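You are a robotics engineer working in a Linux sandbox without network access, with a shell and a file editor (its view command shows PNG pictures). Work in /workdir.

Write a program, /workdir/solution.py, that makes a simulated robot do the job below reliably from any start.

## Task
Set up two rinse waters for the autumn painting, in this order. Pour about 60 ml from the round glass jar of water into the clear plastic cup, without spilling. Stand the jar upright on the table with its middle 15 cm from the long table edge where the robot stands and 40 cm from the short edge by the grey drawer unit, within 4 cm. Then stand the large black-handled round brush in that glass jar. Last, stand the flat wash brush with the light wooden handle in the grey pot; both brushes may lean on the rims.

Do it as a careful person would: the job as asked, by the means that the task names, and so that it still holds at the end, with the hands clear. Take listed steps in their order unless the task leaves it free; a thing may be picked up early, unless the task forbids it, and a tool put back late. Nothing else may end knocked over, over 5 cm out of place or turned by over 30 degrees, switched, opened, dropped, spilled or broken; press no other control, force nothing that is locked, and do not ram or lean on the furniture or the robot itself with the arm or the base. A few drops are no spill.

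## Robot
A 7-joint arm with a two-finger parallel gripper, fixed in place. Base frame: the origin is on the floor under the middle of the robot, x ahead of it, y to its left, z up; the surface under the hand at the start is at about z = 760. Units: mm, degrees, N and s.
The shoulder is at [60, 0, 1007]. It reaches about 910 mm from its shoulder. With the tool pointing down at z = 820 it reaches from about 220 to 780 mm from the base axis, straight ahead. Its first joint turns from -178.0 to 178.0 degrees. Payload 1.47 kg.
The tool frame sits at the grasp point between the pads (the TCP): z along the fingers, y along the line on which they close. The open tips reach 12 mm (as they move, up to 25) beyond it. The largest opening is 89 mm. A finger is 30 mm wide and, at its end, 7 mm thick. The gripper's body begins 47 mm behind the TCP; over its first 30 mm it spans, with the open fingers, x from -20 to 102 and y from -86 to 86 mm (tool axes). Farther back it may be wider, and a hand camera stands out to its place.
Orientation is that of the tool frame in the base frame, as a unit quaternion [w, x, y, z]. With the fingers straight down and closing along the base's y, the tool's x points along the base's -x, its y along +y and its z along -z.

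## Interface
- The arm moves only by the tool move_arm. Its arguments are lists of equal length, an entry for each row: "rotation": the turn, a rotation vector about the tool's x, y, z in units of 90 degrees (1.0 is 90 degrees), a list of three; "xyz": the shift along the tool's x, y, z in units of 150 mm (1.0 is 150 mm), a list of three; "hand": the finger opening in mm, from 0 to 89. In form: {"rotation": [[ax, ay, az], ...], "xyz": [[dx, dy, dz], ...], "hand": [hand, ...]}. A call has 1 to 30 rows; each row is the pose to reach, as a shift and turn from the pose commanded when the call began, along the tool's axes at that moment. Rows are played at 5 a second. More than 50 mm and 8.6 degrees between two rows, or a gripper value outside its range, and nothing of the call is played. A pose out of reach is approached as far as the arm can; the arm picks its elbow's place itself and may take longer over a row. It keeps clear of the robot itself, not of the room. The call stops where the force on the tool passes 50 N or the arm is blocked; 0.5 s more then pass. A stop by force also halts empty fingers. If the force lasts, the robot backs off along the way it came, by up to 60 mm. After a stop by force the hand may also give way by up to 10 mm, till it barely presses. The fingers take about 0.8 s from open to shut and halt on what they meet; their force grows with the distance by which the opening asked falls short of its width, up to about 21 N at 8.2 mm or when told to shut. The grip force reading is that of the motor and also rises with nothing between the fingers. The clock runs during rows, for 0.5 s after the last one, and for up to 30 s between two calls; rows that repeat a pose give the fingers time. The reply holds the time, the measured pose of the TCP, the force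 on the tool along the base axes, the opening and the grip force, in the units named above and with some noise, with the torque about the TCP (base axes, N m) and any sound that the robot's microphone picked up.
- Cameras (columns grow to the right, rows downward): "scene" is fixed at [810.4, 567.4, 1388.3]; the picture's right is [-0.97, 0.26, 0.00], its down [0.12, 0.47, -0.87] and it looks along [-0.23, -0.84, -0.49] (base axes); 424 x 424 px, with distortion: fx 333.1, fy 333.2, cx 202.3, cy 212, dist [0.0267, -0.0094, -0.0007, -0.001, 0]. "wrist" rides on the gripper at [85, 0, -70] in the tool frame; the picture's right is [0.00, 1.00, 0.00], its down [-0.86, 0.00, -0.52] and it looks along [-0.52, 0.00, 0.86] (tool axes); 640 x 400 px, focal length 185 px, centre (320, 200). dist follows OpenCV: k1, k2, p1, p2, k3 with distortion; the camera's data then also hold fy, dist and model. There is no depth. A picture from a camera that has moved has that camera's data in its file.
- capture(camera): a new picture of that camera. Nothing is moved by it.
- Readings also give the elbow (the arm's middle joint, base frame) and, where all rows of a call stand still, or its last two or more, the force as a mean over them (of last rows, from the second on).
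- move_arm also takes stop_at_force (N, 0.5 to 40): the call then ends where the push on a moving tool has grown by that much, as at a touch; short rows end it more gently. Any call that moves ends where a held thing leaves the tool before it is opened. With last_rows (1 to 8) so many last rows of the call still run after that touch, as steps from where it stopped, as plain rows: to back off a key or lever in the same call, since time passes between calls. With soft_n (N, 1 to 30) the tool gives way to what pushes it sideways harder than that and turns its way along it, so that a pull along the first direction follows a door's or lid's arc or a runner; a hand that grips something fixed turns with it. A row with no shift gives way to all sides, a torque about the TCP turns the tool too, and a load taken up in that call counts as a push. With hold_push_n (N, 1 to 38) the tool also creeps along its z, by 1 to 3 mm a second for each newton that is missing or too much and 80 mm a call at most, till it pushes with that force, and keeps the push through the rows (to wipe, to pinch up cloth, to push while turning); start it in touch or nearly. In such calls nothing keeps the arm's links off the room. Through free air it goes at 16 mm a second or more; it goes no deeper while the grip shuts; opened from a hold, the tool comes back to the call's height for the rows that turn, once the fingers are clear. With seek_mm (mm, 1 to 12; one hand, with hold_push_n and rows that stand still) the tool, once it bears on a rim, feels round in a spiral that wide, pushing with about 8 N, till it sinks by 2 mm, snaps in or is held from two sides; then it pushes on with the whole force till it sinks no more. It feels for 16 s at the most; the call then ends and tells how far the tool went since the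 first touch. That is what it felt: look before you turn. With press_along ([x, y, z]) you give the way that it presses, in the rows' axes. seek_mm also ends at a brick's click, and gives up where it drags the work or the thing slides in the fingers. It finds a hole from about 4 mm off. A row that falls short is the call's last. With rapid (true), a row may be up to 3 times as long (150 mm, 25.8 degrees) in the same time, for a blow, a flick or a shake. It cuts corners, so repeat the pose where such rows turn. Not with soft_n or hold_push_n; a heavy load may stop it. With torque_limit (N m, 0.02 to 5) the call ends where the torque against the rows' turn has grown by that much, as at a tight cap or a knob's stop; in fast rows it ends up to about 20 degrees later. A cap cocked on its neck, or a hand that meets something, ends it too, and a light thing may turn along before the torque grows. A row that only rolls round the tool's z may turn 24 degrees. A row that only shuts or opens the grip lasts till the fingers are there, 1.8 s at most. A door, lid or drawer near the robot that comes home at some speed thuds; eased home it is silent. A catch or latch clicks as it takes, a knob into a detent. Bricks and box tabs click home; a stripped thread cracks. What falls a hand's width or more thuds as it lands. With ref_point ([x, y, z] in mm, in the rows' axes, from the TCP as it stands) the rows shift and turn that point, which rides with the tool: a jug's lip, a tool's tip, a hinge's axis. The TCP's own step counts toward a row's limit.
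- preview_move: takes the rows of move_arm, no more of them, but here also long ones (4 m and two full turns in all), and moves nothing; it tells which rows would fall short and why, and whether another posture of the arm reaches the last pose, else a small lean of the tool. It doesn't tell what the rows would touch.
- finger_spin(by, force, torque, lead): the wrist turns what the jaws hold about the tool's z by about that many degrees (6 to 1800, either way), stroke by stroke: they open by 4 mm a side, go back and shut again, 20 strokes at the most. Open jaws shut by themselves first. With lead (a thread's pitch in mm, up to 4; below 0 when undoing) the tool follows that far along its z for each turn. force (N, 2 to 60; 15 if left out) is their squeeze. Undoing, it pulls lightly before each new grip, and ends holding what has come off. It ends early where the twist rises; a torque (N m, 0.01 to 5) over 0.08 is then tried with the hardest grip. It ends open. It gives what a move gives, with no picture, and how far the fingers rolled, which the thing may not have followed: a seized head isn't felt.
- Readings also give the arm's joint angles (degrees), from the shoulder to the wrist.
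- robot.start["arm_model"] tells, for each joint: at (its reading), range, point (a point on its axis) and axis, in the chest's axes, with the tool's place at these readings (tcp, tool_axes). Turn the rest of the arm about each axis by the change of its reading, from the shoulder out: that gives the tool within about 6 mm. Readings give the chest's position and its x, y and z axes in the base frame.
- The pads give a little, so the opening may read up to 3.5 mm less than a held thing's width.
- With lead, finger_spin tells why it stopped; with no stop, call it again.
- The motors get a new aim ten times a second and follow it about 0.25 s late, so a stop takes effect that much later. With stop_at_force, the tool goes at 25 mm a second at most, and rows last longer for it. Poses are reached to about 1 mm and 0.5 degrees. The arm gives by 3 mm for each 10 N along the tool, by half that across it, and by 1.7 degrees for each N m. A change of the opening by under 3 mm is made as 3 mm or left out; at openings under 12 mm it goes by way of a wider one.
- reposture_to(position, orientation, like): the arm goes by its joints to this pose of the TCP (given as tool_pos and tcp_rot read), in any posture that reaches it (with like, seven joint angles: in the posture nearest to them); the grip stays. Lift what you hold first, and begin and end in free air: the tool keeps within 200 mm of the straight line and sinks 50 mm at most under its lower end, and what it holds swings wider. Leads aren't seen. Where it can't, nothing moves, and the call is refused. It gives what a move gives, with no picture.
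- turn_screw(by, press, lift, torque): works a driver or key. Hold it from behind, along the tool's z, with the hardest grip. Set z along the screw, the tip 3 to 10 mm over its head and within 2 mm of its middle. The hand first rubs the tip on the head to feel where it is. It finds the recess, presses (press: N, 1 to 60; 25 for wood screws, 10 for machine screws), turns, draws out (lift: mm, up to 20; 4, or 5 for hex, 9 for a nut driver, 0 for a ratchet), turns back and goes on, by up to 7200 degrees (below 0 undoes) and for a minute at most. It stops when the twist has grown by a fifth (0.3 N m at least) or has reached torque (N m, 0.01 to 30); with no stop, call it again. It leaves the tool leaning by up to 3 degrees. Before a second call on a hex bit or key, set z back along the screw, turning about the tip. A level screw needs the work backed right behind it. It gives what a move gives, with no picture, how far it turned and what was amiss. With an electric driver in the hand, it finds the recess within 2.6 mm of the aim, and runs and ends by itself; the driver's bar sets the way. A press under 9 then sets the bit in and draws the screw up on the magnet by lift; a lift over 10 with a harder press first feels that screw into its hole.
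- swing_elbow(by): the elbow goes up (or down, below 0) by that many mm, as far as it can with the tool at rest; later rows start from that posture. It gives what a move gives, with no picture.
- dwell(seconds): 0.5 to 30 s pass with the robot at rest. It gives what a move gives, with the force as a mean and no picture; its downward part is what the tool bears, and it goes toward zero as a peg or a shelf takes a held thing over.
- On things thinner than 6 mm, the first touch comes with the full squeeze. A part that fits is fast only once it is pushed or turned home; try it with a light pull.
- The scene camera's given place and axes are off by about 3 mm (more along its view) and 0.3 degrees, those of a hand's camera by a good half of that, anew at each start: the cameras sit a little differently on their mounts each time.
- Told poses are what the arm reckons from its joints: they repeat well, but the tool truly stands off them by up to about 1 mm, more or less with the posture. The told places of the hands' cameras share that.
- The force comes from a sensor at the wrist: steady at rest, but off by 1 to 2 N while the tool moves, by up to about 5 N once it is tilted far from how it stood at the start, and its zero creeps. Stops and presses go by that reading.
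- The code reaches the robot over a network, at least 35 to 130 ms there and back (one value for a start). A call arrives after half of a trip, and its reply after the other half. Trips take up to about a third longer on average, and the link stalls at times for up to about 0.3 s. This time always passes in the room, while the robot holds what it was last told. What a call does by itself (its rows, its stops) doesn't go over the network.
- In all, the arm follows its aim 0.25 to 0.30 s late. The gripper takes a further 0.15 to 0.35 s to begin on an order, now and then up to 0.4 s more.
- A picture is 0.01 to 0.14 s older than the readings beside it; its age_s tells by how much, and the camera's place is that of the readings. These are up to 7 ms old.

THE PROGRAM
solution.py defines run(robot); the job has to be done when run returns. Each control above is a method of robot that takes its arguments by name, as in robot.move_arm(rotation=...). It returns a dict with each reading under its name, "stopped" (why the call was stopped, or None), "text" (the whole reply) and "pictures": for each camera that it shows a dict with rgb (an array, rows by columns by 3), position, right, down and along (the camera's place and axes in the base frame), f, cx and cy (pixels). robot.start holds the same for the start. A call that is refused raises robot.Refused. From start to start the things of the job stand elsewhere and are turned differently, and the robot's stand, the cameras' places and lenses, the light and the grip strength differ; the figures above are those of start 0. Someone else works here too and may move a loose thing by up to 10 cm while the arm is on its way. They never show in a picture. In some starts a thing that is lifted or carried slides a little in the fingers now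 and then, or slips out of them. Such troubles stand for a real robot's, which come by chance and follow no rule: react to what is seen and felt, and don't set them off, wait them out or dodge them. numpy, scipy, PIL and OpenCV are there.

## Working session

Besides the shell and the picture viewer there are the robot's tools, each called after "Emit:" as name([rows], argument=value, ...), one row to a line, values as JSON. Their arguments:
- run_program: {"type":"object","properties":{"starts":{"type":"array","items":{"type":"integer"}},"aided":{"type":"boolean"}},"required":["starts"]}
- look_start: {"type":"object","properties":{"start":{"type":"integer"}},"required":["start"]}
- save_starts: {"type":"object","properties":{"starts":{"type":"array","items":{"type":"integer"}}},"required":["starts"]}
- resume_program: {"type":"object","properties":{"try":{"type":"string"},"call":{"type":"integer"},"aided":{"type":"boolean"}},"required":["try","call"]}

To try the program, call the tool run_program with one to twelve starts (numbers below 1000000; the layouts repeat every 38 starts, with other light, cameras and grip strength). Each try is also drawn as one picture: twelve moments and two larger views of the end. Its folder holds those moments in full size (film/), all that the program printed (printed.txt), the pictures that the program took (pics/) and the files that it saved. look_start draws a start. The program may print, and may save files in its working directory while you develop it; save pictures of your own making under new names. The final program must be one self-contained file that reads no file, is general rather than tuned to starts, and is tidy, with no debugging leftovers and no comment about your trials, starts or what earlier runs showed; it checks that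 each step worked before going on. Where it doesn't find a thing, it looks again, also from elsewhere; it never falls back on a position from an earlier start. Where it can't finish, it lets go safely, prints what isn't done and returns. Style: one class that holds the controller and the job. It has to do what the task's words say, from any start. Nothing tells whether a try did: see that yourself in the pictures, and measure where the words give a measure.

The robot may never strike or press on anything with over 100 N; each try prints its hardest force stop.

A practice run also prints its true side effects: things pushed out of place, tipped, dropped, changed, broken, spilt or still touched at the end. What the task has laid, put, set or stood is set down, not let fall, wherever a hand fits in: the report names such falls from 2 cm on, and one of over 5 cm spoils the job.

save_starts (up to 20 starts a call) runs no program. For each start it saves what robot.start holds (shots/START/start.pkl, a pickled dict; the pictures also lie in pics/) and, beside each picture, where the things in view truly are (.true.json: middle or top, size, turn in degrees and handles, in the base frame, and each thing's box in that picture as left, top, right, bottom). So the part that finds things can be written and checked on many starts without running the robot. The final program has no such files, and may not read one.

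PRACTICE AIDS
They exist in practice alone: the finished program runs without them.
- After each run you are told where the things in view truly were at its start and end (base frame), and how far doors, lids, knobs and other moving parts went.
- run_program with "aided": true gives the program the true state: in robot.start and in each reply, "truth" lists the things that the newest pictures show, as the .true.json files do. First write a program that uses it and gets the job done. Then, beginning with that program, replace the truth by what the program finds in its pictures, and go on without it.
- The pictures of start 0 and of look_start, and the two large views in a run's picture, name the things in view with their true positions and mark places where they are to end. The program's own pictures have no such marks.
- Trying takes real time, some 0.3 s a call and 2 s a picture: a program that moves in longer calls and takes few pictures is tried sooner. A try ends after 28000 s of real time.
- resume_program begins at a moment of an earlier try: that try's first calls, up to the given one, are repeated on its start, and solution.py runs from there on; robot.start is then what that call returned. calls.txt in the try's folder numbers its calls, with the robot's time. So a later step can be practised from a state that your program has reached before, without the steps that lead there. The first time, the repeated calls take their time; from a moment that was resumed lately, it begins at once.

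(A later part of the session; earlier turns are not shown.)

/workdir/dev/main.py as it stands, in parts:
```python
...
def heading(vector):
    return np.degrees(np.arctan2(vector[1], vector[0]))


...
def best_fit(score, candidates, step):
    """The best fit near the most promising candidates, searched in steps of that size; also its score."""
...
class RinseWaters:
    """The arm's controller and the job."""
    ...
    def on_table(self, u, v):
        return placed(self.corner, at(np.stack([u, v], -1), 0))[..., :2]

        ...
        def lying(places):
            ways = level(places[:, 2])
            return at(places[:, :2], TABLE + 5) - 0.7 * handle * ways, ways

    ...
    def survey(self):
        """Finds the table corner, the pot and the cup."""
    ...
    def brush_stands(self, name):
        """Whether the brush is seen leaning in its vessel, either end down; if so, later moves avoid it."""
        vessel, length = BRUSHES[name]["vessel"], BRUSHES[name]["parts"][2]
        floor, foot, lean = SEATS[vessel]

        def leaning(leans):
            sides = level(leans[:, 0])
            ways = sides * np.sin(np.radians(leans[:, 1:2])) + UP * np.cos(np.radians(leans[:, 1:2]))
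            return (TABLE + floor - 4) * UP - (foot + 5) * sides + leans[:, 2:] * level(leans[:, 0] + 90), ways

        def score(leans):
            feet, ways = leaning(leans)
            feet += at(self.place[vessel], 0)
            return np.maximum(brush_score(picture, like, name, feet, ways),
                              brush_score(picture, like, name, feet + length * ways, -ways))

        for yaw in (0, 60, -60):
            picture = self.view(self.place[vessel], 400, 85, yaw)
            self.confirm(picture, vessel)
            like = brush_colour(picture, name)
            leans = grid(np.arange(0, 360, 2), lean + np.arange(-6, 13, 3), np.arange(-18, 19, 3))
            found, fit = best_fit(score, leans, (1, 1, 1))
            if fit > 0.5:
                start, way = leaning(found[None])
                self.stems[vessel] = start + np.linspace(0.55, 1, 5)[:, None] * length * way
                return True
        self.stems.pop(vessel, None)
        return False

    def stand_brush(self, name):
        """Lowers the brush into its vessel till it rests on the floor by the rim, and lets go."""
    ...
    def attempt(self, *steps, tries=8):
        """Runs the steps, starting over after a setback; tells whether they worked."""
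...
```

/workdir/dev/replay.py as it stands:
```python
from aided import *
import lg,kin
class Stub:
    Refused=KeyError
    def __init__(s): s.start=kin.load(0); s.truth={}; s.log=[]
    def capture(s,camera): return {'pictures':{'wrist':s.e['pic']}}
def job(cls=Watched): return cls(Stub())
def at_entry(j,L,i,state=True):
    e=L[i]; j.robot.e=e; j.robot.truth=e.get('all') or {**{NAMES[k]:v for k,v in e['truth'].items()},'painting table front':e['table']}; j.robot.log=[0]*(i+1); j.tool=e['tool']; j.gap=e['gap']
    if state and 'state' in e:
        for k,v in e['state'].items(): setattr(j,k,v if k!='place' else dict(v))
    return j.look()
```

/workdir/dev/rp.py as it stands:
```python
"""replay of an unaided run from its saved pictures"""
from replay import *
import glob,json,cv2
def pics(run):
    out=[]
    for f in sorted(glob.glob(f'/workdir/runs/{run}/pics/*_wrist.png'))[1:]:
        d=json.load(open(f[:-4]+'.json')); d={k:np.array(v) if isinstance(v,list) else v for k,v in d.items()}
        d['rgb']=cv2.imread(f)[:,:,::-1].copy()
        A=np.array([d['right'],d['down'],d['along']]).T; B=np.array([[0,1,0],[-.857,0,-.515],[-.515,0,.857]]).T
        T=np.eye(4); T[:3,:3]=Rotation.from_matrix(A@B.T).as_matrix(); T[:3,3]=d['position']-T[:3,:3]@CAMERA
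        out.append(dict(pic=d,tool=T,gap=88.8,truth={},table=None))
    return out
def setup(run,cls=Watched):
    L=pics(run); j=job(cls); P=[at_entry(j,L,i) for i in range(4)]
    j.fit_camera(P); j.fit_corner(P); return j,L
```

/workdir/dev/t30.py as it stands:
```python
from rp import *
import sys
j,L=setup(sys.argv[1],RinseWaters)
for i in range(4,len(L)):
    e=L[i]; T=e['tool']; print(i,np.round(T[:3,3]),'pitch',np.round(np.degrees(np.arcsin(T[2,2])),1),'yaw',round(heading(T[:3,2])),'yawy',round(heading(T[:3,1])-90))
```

Emit:
run_program(starts=[631980,101006,122741,144441,166148,187888,209588,231296,253001,274739,296419,318143])

```text
start 631980: the program ran to its end; ended at 225 s after 107 calls; force stops 0; side effects: none; picture: runs/034_start631980/film.png
truly, at the start (base frame, mm): glass water jar middle [764.0, -199.0, 808.0], turned 20.0 degrees; clear plastic cup middle [474.0, 86.0, 808.0], turned 140.0 degrees; painting table front top [375.0, 180.0, 760.0], turned -90.0 degrees; large round brush middle [567.0, 25.0, 766.0], turned 82.0 degrees; flat wash brush middle [648.0, -551.0, 766.0], turned 104.0 degrees; grey brush pot middle [306.0, -446.0, 820.0], turned -104.0 degrees; autumn painting middle [698.0, 297.0, 898.0], turned -90.0 degrees; easel frame middle [704.0, 284.0, 887.0], turned to 33.2 degrees (shut 33.0, open 60.0)
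truly, at the end (base frame, mm): glass water jar middle [391.0, -308.0, 808.0], turned -108.0 degrees; clear plastic cup middle [474.0, 86.0, 808.0], turned 140.0 degrees; painting table front top [375.0, 180.0, 760.0], turned -90.0 degrees; large round brush middle [369.0, -331.0, 865.0], turned 46.0 degrees; flat wash brush middle [325.0, -438.0, 854.0], turned 29.0 degrees; grey brush pot middle [306.0, -446.0, 820.0], turned -104.0 degrees; colour swatch panel middle [570.0, -340.0, 762.0], turned -93.0 degrees
truly, parts that move: easel frame turns from 33 (shut) to 60 (open) degrees: 33.2 at the start, 33.2 to 33.2 on the way, 33.2 at the end; dial turns from 0 (shut) to 355 (open) degrees: 0 at the start, 0 to 0 on the way, 0 at the end; easel prop turns from 0 (shut) to -30 (open) degrees: 0.2 at the start, 0.2 to 0.2 on the way, 0.2 at the end; easel top clamp slides from 0 (shut) to 85 (open) mm: -0 at the start, -0 to -0 on the way, -0 at the end; water spray bottle trigger turns from 0 (shut) to 20 (open) degrees: -0 at the start, -0 to -0 on the way, -0 at the end
Done, with about 58 ml in the cup.

start 101006: the program ran to its end; ended at 225 s after 115 calls; force stops 0; side effects: none; picture: runs/034_start101006/film.png
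truly, at the start (base frame, mm): glass water jar middle [764.0, -199.0, 808.0], turned 20.0 degrees; clear plastic cup middle [474.0, 86.0, 808.0], turned 140.0 degrees; painting table front top [375.0, 180.0, 760.0], turned -90.0 degrees; large round brush middle [567.0, 25.0, 766.0], turned 82.0 degrees; flat wash brush middle [648.0, -551.0, 766.0], turned 104.0 degrees; grey brush pot middle [306.0, -446.0, 820.0], turned -104.0 degrees
truly, at the end (base frame, mm): glass water jar middle [390.0, -308.0, 808.0], turned -110.0 degrees; clear plastic cup middle [474.0, 86.0, 808.0], turned 140.0 degrees; painting table front top [375.0, 180.0, 760.0], turned -90.0 degrees; large round brush middle [381.0, -339.0, 865.0], turned 75.0 degrees; flat wash brush middle [326.0, -447.0, 854.0], turned 1.0 degrees; grey brush pot middle [306.0, -446.0, 820.0], turned -104.0 degrees; colour swatch panel middle [570.0, -340.0, 762.0], turned -93.0 degrees
truly, parts that move: water spray bottle trigger turns from 0 (shut) to 20 (open) degrees: -0 at the start, -0 to -0 on the way, -0 at the end; easel frame turns from 33 (shut) to 60 (open) degrees: 33.2 at the start, 33.2 to 33.2 on the way, 33.2 at the end; easel top clamp slides from 0 (shut) to 85 (open) mm: -0 at the start, -0 to -0 on the way, -0 at the end; dial turns from 0 (shut) to 355 (open) degrees: 0 at the start, 0 to 0 on the way, 0 at the end
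Setback: no clear way was found
Setback: no clear way was found
Done, with about 57 ml in the cup.

start 122741: the program ran to its end; ended at 254 s after 136 calls; force stops 0; side effects: none; picture: runs/034_start122741/film.png
truly, at the start (base frame, mm): glass water jar middle [787.0, -150.0, 808.0], turned -8.0 degrees; clear plastic cup middle [268.0, -50.0, 808.0], turned 116.0 degrees; painting table front top [325.0, 230.0, 760.0], turned -90.0 degrees; large round brush middle [517.0, 75.0, 766.0], turned 82.0 degrees; flat wash brush middle [448.0, -417.0, 766.0], turned -89.0 degrees; grey brush pot middle [285.0, -416.0, 820.0], turned 102.0 degrees
truly, at the end (base frame, mm): glass water jar middle [340.0, -259.0, 808.0], turned -92.0 degrees; clear plastic cup middle [268.0, -50.0, 808.0], turned 116.0 degrees; painting table front top [325.0, 230.0, 760.0], turned -90.0 degrees; large round brush middle [314.0, -276.0, 865.0], turned 31.0 degrees; flat wash brush middle [272.0, -431.0, 854.0], turned -135.0 degrees; grey brush pot middle [285.0, -416.0, 820.0], turned 102.0 degrees; colour swatch panel middle [520.0, -290.0, 762.0], turned -93.0 degrees
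truly, parts that move: water spray bottle trigger turns from 0 (shut) to 20 (open) degrees: -0 at the start, -0 to -0 on the way, -0 at the end; easel frame turns from 33 (shut) to 60 (open) degrees: 33.2 at the start, 33.2 to 33.2 on the way, 33.2 at the end; easel prop turns from 0 (shut) to -30 (open) degrees: 0.2 at the start, 0.2 to 0.2 on the way, 0.2 at the end; dial turns from 0 (shut) to 355 (open) degrees: 0 at the start, 0 to 0 on the way, 0 at the end
Setback: the flat brush left the fingers
Setback: no clear way was found
Done, with about 62 ml in the cup.

start 144441: the program ran to its end; ended at 240 s after 111 calls; force stops 0; side effects: none; picture: runs/034_start144441/film.png
truly, at the start (base frame, mm): glass water jar middle [757.0, -146.0, 808.0], turned 5.0 degrees; clear plastic cup middle [297.0, 130.0, 808.0], turned 9.0 degrees; painting table front top [325.0, 230.0, 760.0], turned -90.0 degrees; large round brush middle [517.0, 75.0, 766.0], turned 82.0 degrees; flat wash brush middle [580.0, -500.0, 766.0], turned 86.0 degrees; grey brush pot middle [237.0, -423.0, 820.0], turned 3.0 degrees
truly, at the end (base frame, mm): glass water jar middle [341.0, -262.0, 808.0], turned 0.0 degrees; clear plastic cup middle [297.0, 130.0, 808.0], turned 9.0 degrees; painting table front top [325.0, 230.0, 760.0], turned -90.0 degrees; large round brush middle [313.0, -277.0, 865.0], turned 30.0 degrees; flat wash brush middle [219.0, -433.0, 854.0], turned -150.0 degrees; grey brush pot middle [237.0, -423.0, 820.0], turned 3.0 degrees; colour swatch panel middle [520.0, -290.0, 762.0], turned -93.0 degrees
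truly, parts that move: water spray bottle trigger turns from 0 (shut) to 20 (open) degrees: -0 at the start, -0 to -0 on the way, -0 at the end; dial turns from 0 (shut) to 355 (open) degrees: 0 at the start, 0 to 0 on the way, 0 at the end; easel frame turns from 33 (shut) to 60 (open) degrees: 33.2 at the start, 33.2 to 33.2 on the way, 33.2 at the end; easel top clamp slides from 0 (shut) to 85 (open) mm: -0 at the start, -0 to -0 on the way, -0 at the end
Done, with about 61 ml in the cup.

start 166148: the program ran to its end; ended at 219 s after 109 calls; force stops 0; side effects: none; picture: runs/034_start166148/film.png
truly, at the start (base frame, mm): glass water jar middle [779.0, -261.0, 808.0], turned -57.0 degrees; clear plastic cup middle [244.0, -142.0, 808.0], turned -15.0 degrees; painting table front top [325.0, 130.0, 760.0], turned -90.0 degrees; large round brush middle [517.0, -25.0, 766.0], turned 82.0 degrees; flat wash brush middle [580.0, -600.0, 766.0], turned 86.0 degrees; grey brush pot middle [241.0, -529.0, 820.0], turned -160.0 degrees; colour swatch panel middle [520.0, -390.0, 762.0], turned -93.0 degrees
truly, at the end (base frame, mm): glass water jar middle [340.0, -360.0, 808.0], turned -142.0 degrees; clear plastic cup middle [244.0, -142.0, 808.0], turned -15.0 degrees; painting table front top [325.0, 130.0, 760.0], turned -90.0 degrees; large round brush middle [314.0, -379.0, 866.0], turned 30.0 degrees; flat wash brush middle [226.0, -543.0, 854.0], turned -136.0 degrees; grey brush pot middle [241.0, -529.0, 820.0], turned -160.0 degrees; colour swatch panel middle [520.0, -390.0, 762.0], turned -93.0 degrees
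truly, parts that move: water spray bottle trigger turns from 0 (shut) to 20 (open) degrees: -0 at the start, -0 to -0 on the way, -0 at the end; dial turns from 0 (shut) to 355 (open) degrees: 0 at the start, 0 to 0 on the way, 0 at the end; easel frame turns from 33 (shut) to 60 (open) degrees: 33.2 at the start, 33.2 to 33.2 on the way, 33.2 at the end; easel top clamp slides from 0 (shut) to 85 (open) mm: -0 at the start, -0 to -0 on the way, -0 at the end
Done, with about 60 ml in the cup.

start 187888: the program ran to its end; ended at 241 s after 123 calls; force stops 0; side effects: none; picture: runs/034_start187888/film.png
truly, at the start (base frame, mm): glass water jar middle [930.0, 24.0, 808.0], turned 40.0 degrees; clear plastic cup middle [354.0, 230.0, 808.0], turned 61.0 degrees; painting table front top [325.0, 380.0, 760.0], turned -90.0 degrees; large round brush middle [517.0, 225.0, 766.0], turned 82.0 degrees; flat wash brush middle [599.0, -374.0, 766.0], turned -78.0 degrees; grey brush pot middle [253.0, -310.0, 820.0], turned 122.0 degrees
truly, at the end (base frame, mm): glass water jar middle [341.0, -109.0, 808.0], turned 147.0 degrees; clear plastic cup middle [354.0, 230.0, 808.0], turned 61.0 degrees; painting table front top [325.0, 380.0, 760.0], turned -90.0 degrees; large round brush middle [319.0, -131.0, 865.0], turned 45.0 degrees; flat wash brush middle [232.0, -307.0, 854.0], turned 180.0 degrees; grey brush pot middle [253.0, -310.0, 820.0], turned 122.0 degrees; colour swatch panel middle [520.0, -140.0, 762.0], turned -93.0 degrees
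truly, parts that move: water spray bottle trigger turns from 0 (shut) to 20 (open) degrees: -0 at the start, -0 to -0 on the way, -0 at the end; easel frame turns from 33 (shut) to 60 (open) degrees: 33.2 at the start, 33.2 to 33.2 on the way, 33.2 at the end; easel top clamp slides from 0 (shut) to 85 (open) mm: -0 at the start, -0 to -0 on the way, -0 at the end; dial turns from 0 (shut) to 355 (open) degrees: 0 at the start, 0 to 0 on the way, 0 at the end
Setback: the flat brush is not where it was
Done, with about 60 ml in the cup.

start 209588: the program ran to its end; ended at 224 s after 110 calls; force stops 0; side effects: none; picture: runs/034_start209588/film.png
truly, at the start (base frame, mm): glass water jar middle [937.0, 50.0, 808.0], turned 138.0 degrees; clear plastic cup middle [348.0, 177.0, 808.0], turned 134.0 degrees; painting table front top [325.0, 380.0, 760.0], turned -90.0 degrees; large round brush middle [517.0, 225.0, 766.0], turned 82.0 degrees; flat wash brush middle [607.0, -328.0, 766.0], turned -84.0 degrees; grey brush pot middle [278.0, -299.0, 820.0], turned 155.0 degrees; water spray bottle trigger middle [709.0, -401.0, 940.0], turned to -0.0 degrees (shut 0.0, open 20.0); colour swatch panel middle [520.0, -140.0, 762.0], turned -93.0 degrees; rigger brush middle [490.0, -350.0, 763.0], turned 88.0 degrees; fine round brush middle [535.0, -350.0, 763.0], turned 93.0 degrees; blue wash dish middle [690.0, -150.0, 781.0], turned -90.0 degrees; sponge middle [700.0, -280.0, 776.0]; water spray bottle middle [720.0, -430.0, 872.0], turned -70.0 degrees
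truly, at the end (base frame, mm): glass water jar middle [339.0, -111.0, 808.0], turned -114.0 degrees; clear plastic cup middle [348.0, 177.0, 808.0], turned 134.0 degrees; painting table front top [325.0, 380.0, 760.0], turned -90.0 degrees; large round brush middle [316.0, -132.0, 865.0], turned 45.0 degrees; flat wash brush middle [259.0, -304.0, 854.0], turned -164.0 degrees; grey brush pot middle [278.0, -299.0, 820.0], turned 155.0 degrees; colour swatch panel middle [520.0, -140.0, 762.0], turned -93.0 degrees
truly, parts that move: water spray bottle trigger turns from 0 (shut) to 20 (open) degrees: -0 at the start, -0 to -0 on the way, -0 at the end; easel frame turns from 33 (shut) to 60 (open) degrees: 33.2 at the start, 33.2 to 33.2 on the way, 33.2 at the end; easel top clamp slides from 0 (shut) to 85 (open) mm: -0 at the start, -0 to -0 on the way, -0 at the end; easel prop turns from 0 (shut) to -30 (open) degrees: 0.2 at the start, 0.2 to 0.2 on the way, 0.2 at the end; dial turns from 0 (shut) to 355 (open) degrees: 0 at the start, 0 to 0 on the way, 0 at the end
Done, with about 59 ml in the cup.

start 231296: the program ran to its end; ended at 233 s after 114 calls; force stops 0; side effects: none; picture: runs/034_start231296/film.png
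truly, at the start (base frame, mm): glass water jar middle [946.0, 29.0, 808.0], turned 159.0 degrees; clear plastic cup middle [330.0, 44.0, 808.0], turned 61.0 degrees; painting table front top [325.0, 380.0, 760.0], turned -90.0 degrees; large round brush middle [517.0, 225.0, 766.0], turned 82.0 degrees; flat wash brush middle [580.0, -350.0, 766.0], turned 86.0 degrees; grey brush pot middle [267.0, -281.0, 820.0], turned -16.0 degrees; colour swatch panel middle [520.0, -140.0, 762.0], turned -93.0 degrees; rigger brush middle [490.0, -350.0, 763.0], turned 88.0 degrees
truly, at the end (base frame, mm): glass water jar middle [339.0, -110.0, 808.0], turned -75.0 degrees; clear plastic cup middle [330.0, 44.0, 808.0], turned 61.0 degrees; painting table front top [325.0, 380.0, 760.0], turned -90.0 degrees; large round brush middle [321.0, -137.0, 866.0], turned 61.0 degrees; flat wash brush middle [247.0, -284.0, 854.0], turned -165.0 degrees; grey brush pot middle [267.0, -281.0, 820.0], turned -16.0 degrees; colour swatch panel middle [520.0, -140.0, 762.0], turned -93.0 degrees; rigger brush middle [490.0, -350.0, 763.0], turned 88.0 degrees; fine round brush middle [535.0, -350.0, 763.0], turned 93.0 degrees
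truly, parts that move: water spray bottle trigger turns from 0 (shut) to 20 (open) degrees: -0 at the start, -0 to -0 on the way, -0 at the end; easel frame turns from 33 (shut) to 60 (open) degrees: 33.2 at the start, 33.2 to 33.2 on the way, 33.2 at the end; easel top clamp slides from 0 (shut) to 85 (open) mm: -0 at the start, -0 to -0 on the way, -0 at the end; easel prop turns from 0 (shut) to -30 (open) degrees: 0.2 at the start, 0.2 to 0.2 on the way, 0.2 at the end; dial turns from 0 (shut) to 355 (open) degrees: 0 at the start, 0 to 0 on the way, 0 at the end
Done, with about 64 ml in the cup.

start 253001: the program ran to its end; ended at 221 s after 109 calls; force stops 0; side effects: none; picture: runs/034_start253001/film.png
truly, at the start (base frame, mm): glass water jar middle [948.0, 25.0, 808.0], turned 177.0 degrees; clear plastic cup middle [409.0, 218.0, 808.0], turned 119.0 degrees; painting table front top [325.0, 380.0, 760.0], turned -90.0 degrees; large round brush middle [517.0, 225.0, 766.0], turned 82.0 degrees; flat wash brush middle [609.0, -371.0, 766.0], turned 93.0 degrees; grey brush pot middle [350.0, -268.0, 820.0], turned 27.0 degrees; autumn painting middle [648.0, 497.0, 898.0], turned -90.0 degrees; easel frame middle [654.0, 484.0, 887.0], turned to 33.2 degrees (shut 33.0, open 60.0)
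truly, at the end (base frame, mm): glass water jar middle [340.0, -111.0, 808.0], turned 34.0 degrees; clear plastic cup middle [409.0, 218.0, 808.0], turned 119.0 degrees; painting table front top [325.0, 380.0, 760.0], turned -90.0 degrees; large round brush middle [317.0, -132.0, 866.0], turned 46.0 degrees; flat wash brush middle [332.0, -277.0, 854.0], turned -151.0 degrees; grey brush pot middle [350.0, -268.0, 820.0], turned 27.0 degrees; colour swatch panel middle [520.0, -140.0, 762.0], turned -93.0 degrees; rigger brush middle [490.0, -350.0, 763.0], turned 88.0 degrees; fine round brush middle [535.0, -350.0, 763.0], turned 93.0 degrees
truly, parts that move: easel frame turns from 33 (shut) to 60 (open) degrees: 33.2 at the start, 33.2 to 33.2 on the way, 33.2 at the end; easel top clamp slides from 0 (shut) to 85 (open) mm: -0 at the start, -0 to -0 on the way, -0 at the end; easel prop turns from 0 (shut) to -30 (open) degrees: 0.2 at the start, 0.2 to 0.2 on the way, 0.2 at the end; water spray bottle trigger turns from 0 (shut) to 20 (open) degrees: -0 at the start, -0 to -0 on the way, -0 at the end; dial turns from 0 (shut) to 355 (open) degrees: 0 at the start, 0 to 0 on the way, 0 at the end
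Done, with about 61 ml in the cup.

start 274739: the program ran to its end; ended at 283 s after 138 calls; force stops 0; side effects: none; picture: runs/034_start274739/film.png
truly, at the start (base frame, mm): glass water jar middle [906.0, 33.0, 808.0], turned 96.0 degrees; clear plastic cup middle [341.0, 81.0, 808.0], turned 61.0 degrees; large round brush middle [517.0, -25.0, 766.0], turned 82.0 degrees; flat wash brush middle [580.0, -600.0, 766.0], turned 86.0 degrees; grey brush pot middle [340.0, -512.0, 820.0], turned 115.0 degrees; autumn painting middle [648.0, 247.0, 898.0], turned -90.0 degrees; easel frame middle [654.0, 234.0, 887.0], turned to 33.2 degrees (shut 33.0, open 60.0); grey drawing board middle [678.0, 301.0, 908.0], turned -90.0 degrees; easel top clamp middle [806.0, 232.0, 1006.0], slid to -0.0 (shut 0.0, open 85.0); mixing tray middle [682.0, -53.0, 771.0], turned -91.0 degrees; table easel middle [680.0, 225.0, 784.0], turned -90.0 degrees; paint palette middle [688.0, -56.0, 771.0], turned -91.0 degrees
truly, at the end (base frame, mm): glass water jar middle [339.0, -360.0, 808.0], turned 91.0 degrees; clear plastic cup middle [341.0, 81.0, 808.0], turned 61.0 degrees; painting table front top [325.0, 130.0, 760.0], turned -90.0 degrees; large round brush middle [316.0, -381.0, 865.0], turned 44.0 degrees; flat wash brush middle [331.0, -530.0, 854.0], turned -120.0 degrees; grey brush pot middle [340.0, -512.0, 820.0], turned 115.0 degrees; colour swatch panel middle [520.0, -390.0, 762.0], turned -93.0 degrees
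truly, parts that move: easel frame turns from 33 (shut) to 60 (open) degrees: 33.2 at the start, 33.2 to 33.2 on the way, 33.2 at the end; easel top clamp slides from 0 (shut) to 85 (open) mm: -0 at the start, -0 to -0 on the way, -0 at the end; easel prop turns from 0 (shut) to -30 (open) degrees: 0.2 at the start, 0.2 to 0.2 on the way, 0.2 at the end; water spray bottle trigger turns from 0 (shut) to 20 (open) degrees: -0 at the start, -0 to -0 on the way, -0 at the end; dial turns from 0 (shut) to 355 (open) degrees: 0 at the start, 0 to 0 on the way, 0 at the end
Setback: the round brush is not where it was
Done, with about 55 ml in the cup.

start 296419: the program ran to its end; ended at 222 s after 108 calls; force stops 0; side effects: none; picture: runs/034_start296419/film.png
truly, at the start (base frame, mm): glass water jar middle [750.0, -14.0, 808.0], turned 14.0 degrees; clear plastic cup middle [277.0, 79.0, 808.0], turned -95.0 degrees; painting table front top [325.0, 380.0, 760.0], turned -90.0 degrees; large round brush middle [517.0, 225.0, 766.0], turned 82.0 degrees; flat wash brush middle [603.0, -409.0, 766.0], turned -102.0 degrees; grey brush pot middle [286.0, -311.0, 820.0], turned -149.0 degrees
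truly, at the end (base frame, mm): glass water jar middle [341.0, -106.0, 808.0], turned -107.0 degrees; clear plastic cup middle [277.0, 79.0, 808.0], turned -95.0 degrees; painting table front top [325.0, 380.0, 760.0], turned -90.0 degrees; large round brush middle [325.0, -133.0, 866.0], turned 60.0 degrees; flat wash brush middle [265.0, -312.0, 854.0], turned -165.0 degrees; grey brush pot middle [286.0, -311.0, 820.0], turned -149.0 degrees; colour swatch panel middle [520.0, -140.0, 762.0], turned -93.0 degrees; rigger brush middle [490.0, -350.0, 763.0], turned 88.0 degrees; fine round brush middle [535.0, -350.0, 763.0], turned 93.0 degrees
truly, parts that move: water spray bottle trigger turns from 0 (shut) to 20 (open) degrees: -0 at the start, -0 to -0 on the way, -0 at the end; easel frame turns from 33 (shut) to 60 (open) degrees: 33.2 at the start, 33.2 to 33.2 on the way, 33.2 at the end; dial turns from 0 (shut) to 355 (open) degrees: 0 at the start, 0 to 0 on the way, 0 at the end
Done, with about 61 ml in the cup.

start 318143: the program ran to its end; ended at 261 s after 129 calls; force stops 0; side effects: none; picture: runs/034_start318143/film.png
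truly, at the start (base frame, mm): glass water jar middle [777.0, 65.0, 808.0], turned -116.0 degrees; clear plastic cup middle [330.0, 197.0, 808.0], turned -44.0 degrees; painting table front top [375.0, 430.0, 760.0], turned -90.0 degrees; large round brush middle [567.0, 275.0, 766.0], turned 82.0 degrees; flat wash brush middle [631.0, -363.0, 766.0], turned -87.0 degrees; grey brush pot middle [458.0, -196.0, 820.0], turned -84.0 degrees; rigger brush middle [540.0, -300.0, 763.0], turned 88.0 degrees; fine round brush middle [585.0, -300.0, 763.0], turned 93.0 degrees
truly, at the end (base frame, mm): glass water jar middle [390.0, -59.0, 808.0], turned -59.0 degrees; clear plastic cup middle [330.0, 197.0, 808.0], turned -44.0 degrees; painting table front top [375.0, 430.0, 760.0], turned -90.0 degrees; large round brush middle [374.0, -86.0, 866.0], turned 61.0 degrees; flat wash brush middle [450.0, -216.0, 854.0], turned -104.0 degrees; grey brush pot middle [457.0, -197.0, 820.0], turned -83.0 degrees; colour swatch panel middle [570.0, -90.0, 762.0], turned -93.0 degrees; rigger brush middle [540.0, -300.0, 763.0], turned 88.0 degrees; fine round brush middle [585.0, -300.0, 763.0], turned 93.0 degrees
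truly, parts that move: water spray bottle trigger turns from 0 (shut) to 20 (open) degrees: -0 at the start, -0 to -0 on the way, -0 at the end; easel frame turns from 33 (shut) to 60 (open) degrees: 33.2 at the start, 33.2 to 33.2 on the way, 33.2 at the end; easel top clamp slides from 0 (shut) to 85 (open) mm: -0 at the start, -0 to -0 on the way, -0 at the end; easel prop turns from 0 (shut) to -30 (open) degrees: 0.2 at the start, 0.2 to 0.2 on the way, 0.2 at the end; dial turns from 0 (shut) to 355 (open) degrees: 0 at the start, 0 to 0 on the way, 0 at the end
Setback: the flat brush is not where it was
Done, with about 61 ml in the cup.
```

```bash
cd /workdir/dev; for r in 101006 122741 274739; do echo == $r; python3 t30.py 034_start$r | cut -d' ' -f1-20 | sed 's/yawy.*//' | tail -n +9 | paste - - ; done; sed -n 78,115p ../runs/034_start101006/calls.txt | tr '\n' ';'; echo; sed -n 78,136p ../runs/034_start122741/calls.txt | tr '\n' ';'
```

```text
== 101006
12 [491. 152. 913.] pitch -78.2 yaw -105 	13 [492. 152. 913.] pitch -78.2 yaw -106 
14 [ 394. -306.  957.] pitch -28.0 yaw -120 	15 [ 423. -251.  986.] pitch -28.4 yaw -120 
16 [ 431.   -9. 1028.] pitch -67.2 yaw 0 	17 [559. -28. 911.] pitch -89.5 yaw -137 
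18 [559. -31. 817.] pitch -89.9 yaw -16 	19 [ 470. -308. 1028.] pitch -61.7 yaw -106 
20 [ 380. -346. 1048.] pitch -17.4 yaw -105 	21 [ 378. -353.  939.] pitch -26.8 yaw -106 
22 [ 303. -270. 1106.] pitch -72.2 yaw -25 	23 [ 354. -539. 1062.] pitch -49.4 yaw 0 
24 [ 607. -464.  912.] pitch -79.1 yaw -77 	25 [ 631. -480.  818.] pitch -78.9 yaw -76 
26 [ 276. -373. 1053.] pitch -73.0 yaw 2 	27 [ 355. -450. 1063.] pitch -33.9 yaw 0 
28 [ 350. -449.  930.] pitch -43.9 yaw 0 	29 [ 214. -450. 1106.] pitch -72.2 yaw 0 
30 [ 296. -308. 1106.] pitch -72.4 yaw 0 	
== 122741
12 [268.  17. 918.] pitch -77.3 yaw -90 	13 [268.  18. 918.] pitch -77.1 yaw -90 
14 [268.  17. 918.] pitch -77.5 yaw -91 	15 [ 341. -252.  960.] pitch -27.5 yaw -105 
16 [ 341. -252.  960.] pitch -27.5 yaw -105 	17 [ 358. -188.  991.] pitch -27.2 yaw -105 
18 [ 381.   40. 1027.] pitch -67.1 yaw 0 	19 [509.  22. 910.] pitch -89.6 yaw -99 
20 [511.  22. 817.] pitch -89.7 yaw -67 	21 [ 410. -296. 1028.] pitch -61.9 yaw -135 
22 [ 388. -319. 1031.] pitch -79.9 yaw -149 	23 [ 303. -282. 1057.] pitch -35.7 yaw -150 
24 [ 295. -284.  946.] pitch -45.0 yaw -151 	25 [ 256. -299. 1106.] pitch -72.2 yaw 25 
26 [ 305. -490. 1062.] pitch -49.5 yaw 1 	27 [ 442. -473.  912.] pitch -85.1 yaw 91 
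28 [ 449. -480.  816.] pitch -85.3 yaw 93 	29 [ 334. -474. 1028.] pitch -67.2 yaw 0 
30 [ 436. -480.  912.] pitch -85.1 yaw 88 	31 [ 442. -488.  818.] pitch -85.3 yaw 90 
32 [ 361. -449. 1050.] pitch -66.9 yaw -135 	33 [ 248. -452. 1059.] pitch -27.8 yaw -135 
34 [ 254. -448.  927.] pitch -37.9 yaw -135 	35 [ 188. -419. 1106.] pitch -72.0 yaw 0 
36 [ 246. -259. 1106.] pitch -72.5 yaw 0 	
== 274739
12 [355.  30. 953.] pitch -28.6 yaw 105 	13 [356.  19. 968.] pitch -77.1 yaw 106 
14 [355.  28. 959.] pitch -28.4 yaw 105 	15 [355.  27. 958.] pitch -28.0 yaw 105 
16 [356.  23. 974.] pitch -79.1 yaw 105 	17 [355.  23. 923.] pitch -79.0 yaw 105 
18 [357.  22. 924.] pitch -78.8 yaw 105 	19 [356.  23. 922.] pitch -78.9 yaw 106 
20 [356.  23. 925.] pitch -79.0 yaw 106 	21 [ 329. -361.  968.] pitch -28.9 yaw 15 
22 [ 329. -361.  968.] pitch -28.9 yaw 15 	23 [ 274. -377. 1010.] pitch -33.7 yaw 15 
24 [ 434. -152. 1028.] pitch -67.1 yaw 60 	25 [509. -76. 911.] pitch -89.8 yaw -8 
26 [510. -80. 816.] pitch -89.9 yaw -132 	27 [ 336.  -25. 1028.] pitch -67.1 yaw 0 
28 [438. -76. 911.] pitch -89.5 yaw -98 	29 [439. -75. 817.] pitch -90.0 yaw 12 
30 [ 408. -396. 1029.] pitch -61.4 yaw -135 	31 [ 313. -384. 1047.] pitch -16.9 yaw -135 
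32 [ 307. -390.  938.] pitch -27.3 yaw -135 	33 [ 252. -399. 1106.] pitch -72.2 yaw 26 
34 [ 304. -588. 1062.] pitch -48.9 yaw 0 	35 [ 567. -507.  913.] pitch -79.4 yaw -93 
36 [ 584. -532.  818.] pitch -79.0 yaw -95 	37 [ 420. -523. 1052.] pitch -72.9 yaw -120 
38 [ 414. -532. 1055.] pitch -81.7 yaw -121 	39 [ 312. -559. 1073.] pitch -43.2 yaw -120 
40 [ 314. -555.  940.] pitch -52.7 yaw -120 	41 [ 245. -511. 1106.] pitch -72.4 yaw 0 
42 [ 245. -359. 1106.] pitch -72.2 yaw -1 	
78 172.6 s move_arm;79 172.7 s capture;80 177.2 s reposture_to;81 177.2 s capture;82 179.8 s move_arm;83 183.6 s move_arm;84 185.3 s move_arm;85 185.4 s capture;86 187.0 s move_arm;87 187.1 s capture;88 188.6 s move_arm;89 190.6 s move_arm;90 191.8 s move_arm;91 192.9 s move_arm;92 194.3 s move_arm;93 197.4 s move_arm;94 201.5 s move_arm;95 201.6 s capture;96 204.6 s move_arm;97 204.7 s capture;98 207.8 s move_arm;99 207.9 s capture;100 210.7 s move_arm;101 211.9 s move_arm;102 213.3 s move_arm;103 214.6 s move_arm;104 216.2 s move_arm;105 222.2 s move_arm;106 222.2 s capture;107 225.3 s move_arm;108 225.4 s capture;
78 167.2 s capture;79 169.4 s move_arm;80 170.6 s move_arm;81 172.2 s move_arm;82 173.4 s move_arm;83 174.9 s move_arm;84 177.8 s move_arm;85 177.9 s capture;86 180.6 s move_arm;87 180.7 s capture;88 183.6 s move_arm;89 187.9 s move_arm;90 189.3 s move_arm;91 189.3 s capture;92 191.2 s move_arm;93 191.2 s capture;94 193.3 s move_arm;95 195.2 s move_arm;96 196.3 s move_arm;97 197.4 s move_arm;98 198.5 s move_arm;99 200.3 s move_arm;100 201.7 s move_arm;101 203.1 s move_arm;102 204.6 s move_arm;103 206.2 s move_arm;104 209.9 s move_arm;105 209.9 s capture;106 211.9 s move_arm;107 213.5 s move_arm;108 217.5 s move_arm;109 219.0 s move_arm;110 219.0 s capture;111 220.7 s move_arm;112 220.7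 s capture;113 222.4 s move_arm;114 224.1 s move_arm;115 225.1 s move_arm;116 226.2 s move_arm;117 227.8 s move_arm;118 230.8 s move_arm;119 234.2 s move_arm;120 234.2 s capture;121 237.3 s move_arm;122 237.4 s capture;123 240.3 s move_arm;124 240.3 s capture;125 242.5 s move_arm;126 243.7 s move_arm;127 245.1 s move_arm;128 246.3 s move_arm;129 247.8 s move_arm;130 251.1 s move_arm;131 251.1 s capture;132 254.1 s move_arm;133 254.2 s capture;
```

```bash
cd /workdir; cat dev/main.py > solution.py; cat >> solution.py <<'E'


def run(robot):
    global PARK
    job = RinseWaters(robot)
    job.survey()
    job.in_cup = 60
    job.place["jar"] = job.on_table(*PARK)
    for name, vessel in (("flat brush", "pot"), ("round brush", "jar")):
        job.lying[name] = job.place[vessel]
        print(name, job.brush_stands(name), job.stems.get(vessel)[-1].round())
    PARK = (200.0, 470.0)
    print("goal", job.on_table(*PARK))
    print(job.attempt(job.park_jar, lambda: job.stand_brush("round brush")))
E
tail -2 runs/034_start253001/calls.txt runs/034_start631980/calls.txt 2>/dev/null || (tail -n2 runs/034_start253001/calls.txt; tail -n2 runs/034_start631980/calls.txt)
```

```text
108 220.5 s move_arm
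109 220.6 s capture
106 225.0 s move_arm
107 225.1 s capture
```

Emit:
resume_program(try="034_start253001", call=108)

```text
start 253001: the program ran to its end; ended at 318 s after 39 calls; force stops 0; side effects: none; picture: runs/035_start253001/film.png
truly, at the start (base frame, mm): glass water jar middle [948.0, 25.0, 808.0], turned 177.0 degrees; clear plastic cup middle [409.0, 218.0, 808.0], turned 119.0 degrees; painting table front top [325.0, 380.0, 760.0], turned -90.0 degrees; large round brush middle [517.0, 225.0, 766.0], turned 82.0 degrees; flat wash brush middle [609.0, -371.0, 766.0], turned 93.0 degrees; grey brush pot middle [350.0, -268.0, 820.0], turned 27.0 degrees; autumn painting middle [648.0, 497.0, 898.0], turned -90.0 degrees; easel frame middle [654.0, 484.0, 887.0], turned to 33.2 degrees (shut 33.0, open 60.0)
truly, at the end (base frame, mm): glass water jar middle [391.0, -40.0, 808.0], turned 36.0 degrees; clear plastic cup middle [409.0, 218.0, 808.0], turned 119.0 degrees; painting table front top [325.0, 380.0, 760.0], turned -90.0 degrees; large round brush middle [368.0, -62.0, 866.0], turned 48.0 degrees; flat wash brush middle [332.0, -277.0, 854.0], turned -151.0 degrees; grey brush pot middle [350.0, -268.0, 820.0], turned 27.0 degrees; colour swatch panel middle [520.0, -140.0, 762.0], turned -93.0 degrees
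truly, parts that move: easel frame turns from 33 (shut) to 60 (open) degrees: 33.2 at the start, 33.2 to 33.2 on the way, 33.2 at the end; easel top clamp slides from 0 (shut) to 85 (open) mm: -0 at the start, -0 to -0 on the way, -0 at the end; easel prop turns from 0 (shut) to -30 (open) degrees: 0.2 at the start, 0.2 to 0.2 on the way, 0.2 at the end; water spray bottle trigger turns from 0 (shut) to 20 (open) degrees: -0 at the start, -0 to -0 on the way, -0 at the end; dial turns from 0 (shut) to 355 (open) degrees: 0 at the start, 0 to 0 on the way, 0 at the end
flat brush True [-69. -39. 942.]
round brush True [-50. -50. 979.]
goal [390.41028337 -40.52496613]
True
```

Emit:
resume_program(try="034_start631980", call=106)

```text
start 631980: the program ran to its end; ended at 320 s after 39 calls; force stops 0; side effects: none; picture: runs/036_start631980/film.png
truly, at the start (base frame, mm): glass water jar middle [764.0, -199.0, 808.0], turned 20.0 degrees; clear plastic cup middle [474.0, 86.0, 808.0], turned 140.0 degrees; painting table front top [375.0, 180.0, 760.0], turned -90.0 degrees; large round brush middle [567.0, 25.0, 766.0], turned 82.0 degrees; flat wash brush middle [648.0, -551.0, 766.0], turned 104.0 degrees; grey brush pot middle [306.0, -446.0, 820.0], turned -104.0 degrees; autumn painting middle [698.0, 297.0, 898.0], turned -90.0 degrees; easel frame middle [704.0, 284.0, 887.0], turned to 33.2 degrees (shut 33.0, open 60.0)
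truly, at the end (base frame, mm): glass water jar middle [439.0, -238.0, 808.0], turned -104.0 degrees; clear plastic cup middle [474.0, 86.0, 808.0], turned 140.0 degrees; painting table front top [375.0, 180.0, 760.0], turned -90.0 degrees; large round brush middle [418.0, -261.0, 865.0], turned 48.0 degrees; flat wash brush middle [325.0, -438.0, 854.0], turned 29.0 degrees; grey brush pot middle [306.0, -446.0, 820.0], turned -104.0 degrees; colour swatch panel middle [570.0, -340.0, 762.0], turned -93.0 degrees
truly, parts that move: easel frame turns from 33 (shut) to 60 (open) degrees: 33.2 at the start, 33.2 to 33.2 on the way, 33.2 at the end; water spray bottle trigger turns from 0 (shut) to 20 (open) degrees: -0 at the start, -0 to -0 on the way, -0 at the end; dial turns from 0 (shut) to 355 (open) degrees: 0 at the start, 0 to 0 on the way, 0 at the end; easel prop turns from 0 (shut) to -30 (open) degrees: 0.2 at the start, 0.2 to 0.2 on the way, 0.2 at the end; easel top clamp slides from 0 (shut) to 85 (open) mm: -0 at the start, -0 to -0 on the way, -0 at the end
flat brush True [ 70.  38. 942.]
round brush True [-53. -45. 979.]
goal [ 438.94198633 -237.78625028]
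True
```

```bash
cd /workdir/dev; cp main.py main_034.py; python3 - <<'E'
s=open('main.py').read()
a='''            found, fit = best_fit(score, leans, (1, 1, 1))
            if fit > 0.5:
                start, way = leaning(found[None])
'''
b='''            (side, _, aside), fit = best_fit(score, leans, (1, 1, 1))
            if fit > 0.5:
                start, way = leaning(np.array([(side, lean + 2, aside)]))    # from above, the lean shows poorly
'''
assert s.count(a)==1
open('main.py','w').write(s.replace(a,b))
E
awk 'length>120' main.py; cp main.py ../solution.py; cmp main.py ../solution.py && tail -25 ../solution.py
cat > t39.py <<'E'
from rp import *
import sys
for run,jar,cen in (('034_start253001',(340,-111),(317,-132)),('034_start122741',(340,-259),(314,-276)),('034_start101006',(390,-308),(381,-339)),('034_start296419',(341,-106),(325,-133))):
    j,L=setup(run,RinseWaters); j.place['jar']=np.array(jar,float); j.view=lambda *a: at_entry(j,L,len(L)-1)
    print(run,j.brush_stands('round brush'),j.stems['jar'][-1].round(),'true heading %.0f est %.0f'%(heading(np.subtract(cen,jar)),heading(j.stems['jar'][-1])),'%.2f'%FITS[-1])
E
python3 t39.py
```

```text
    def let_go(self):
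        if self.load == "jar":
            self.set_jar_aside()
        elif self.load:
            self.lay_brush_back()

    def run(self):
        round_brush_in_jar = self.park_jar, lambda: self.stand_brush("round brush")
        steps = [("find the table, the cup and the pot", self.survey),
                 ("pour about 60 ml into the cup", self.fill_cup),
                 ("stand the jar at its place", self.park_jar),
                 ("stand the round brush in the jar", *round_brush_in_jar),
                 ("stand the flat brush in the pot", lambda: self.stand_brush("flat brush")),
                 ("see that the jar and the round brush still stand", *round_brush_in_jar)]
        while steps and self.attempt(*steps[0][1:]):
            steps.pop(0)
        if steps:
            self.attempt(self.recover, self.let_go, self.recover, tries=3)
            print("Not done:", "; ".join(step[0] for step in steps))
        else:
            print(f"Done, with about {self.in_cup:.0f} ml in the cup.")


def run(robot):
    RinseWaters(robot).run()
034_start253001 True [-63. -63. 970.] true heading -138 est -135 0.73
034_start122741 True [-75. -48. 970.] true heading -147 est -148 0.74
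034_start101006 True [-35. -81. 970.] true heading -106 est -113 0.75
034_start296419 True [-41. -78. 970.] true heading -121 est -118 0.74
```

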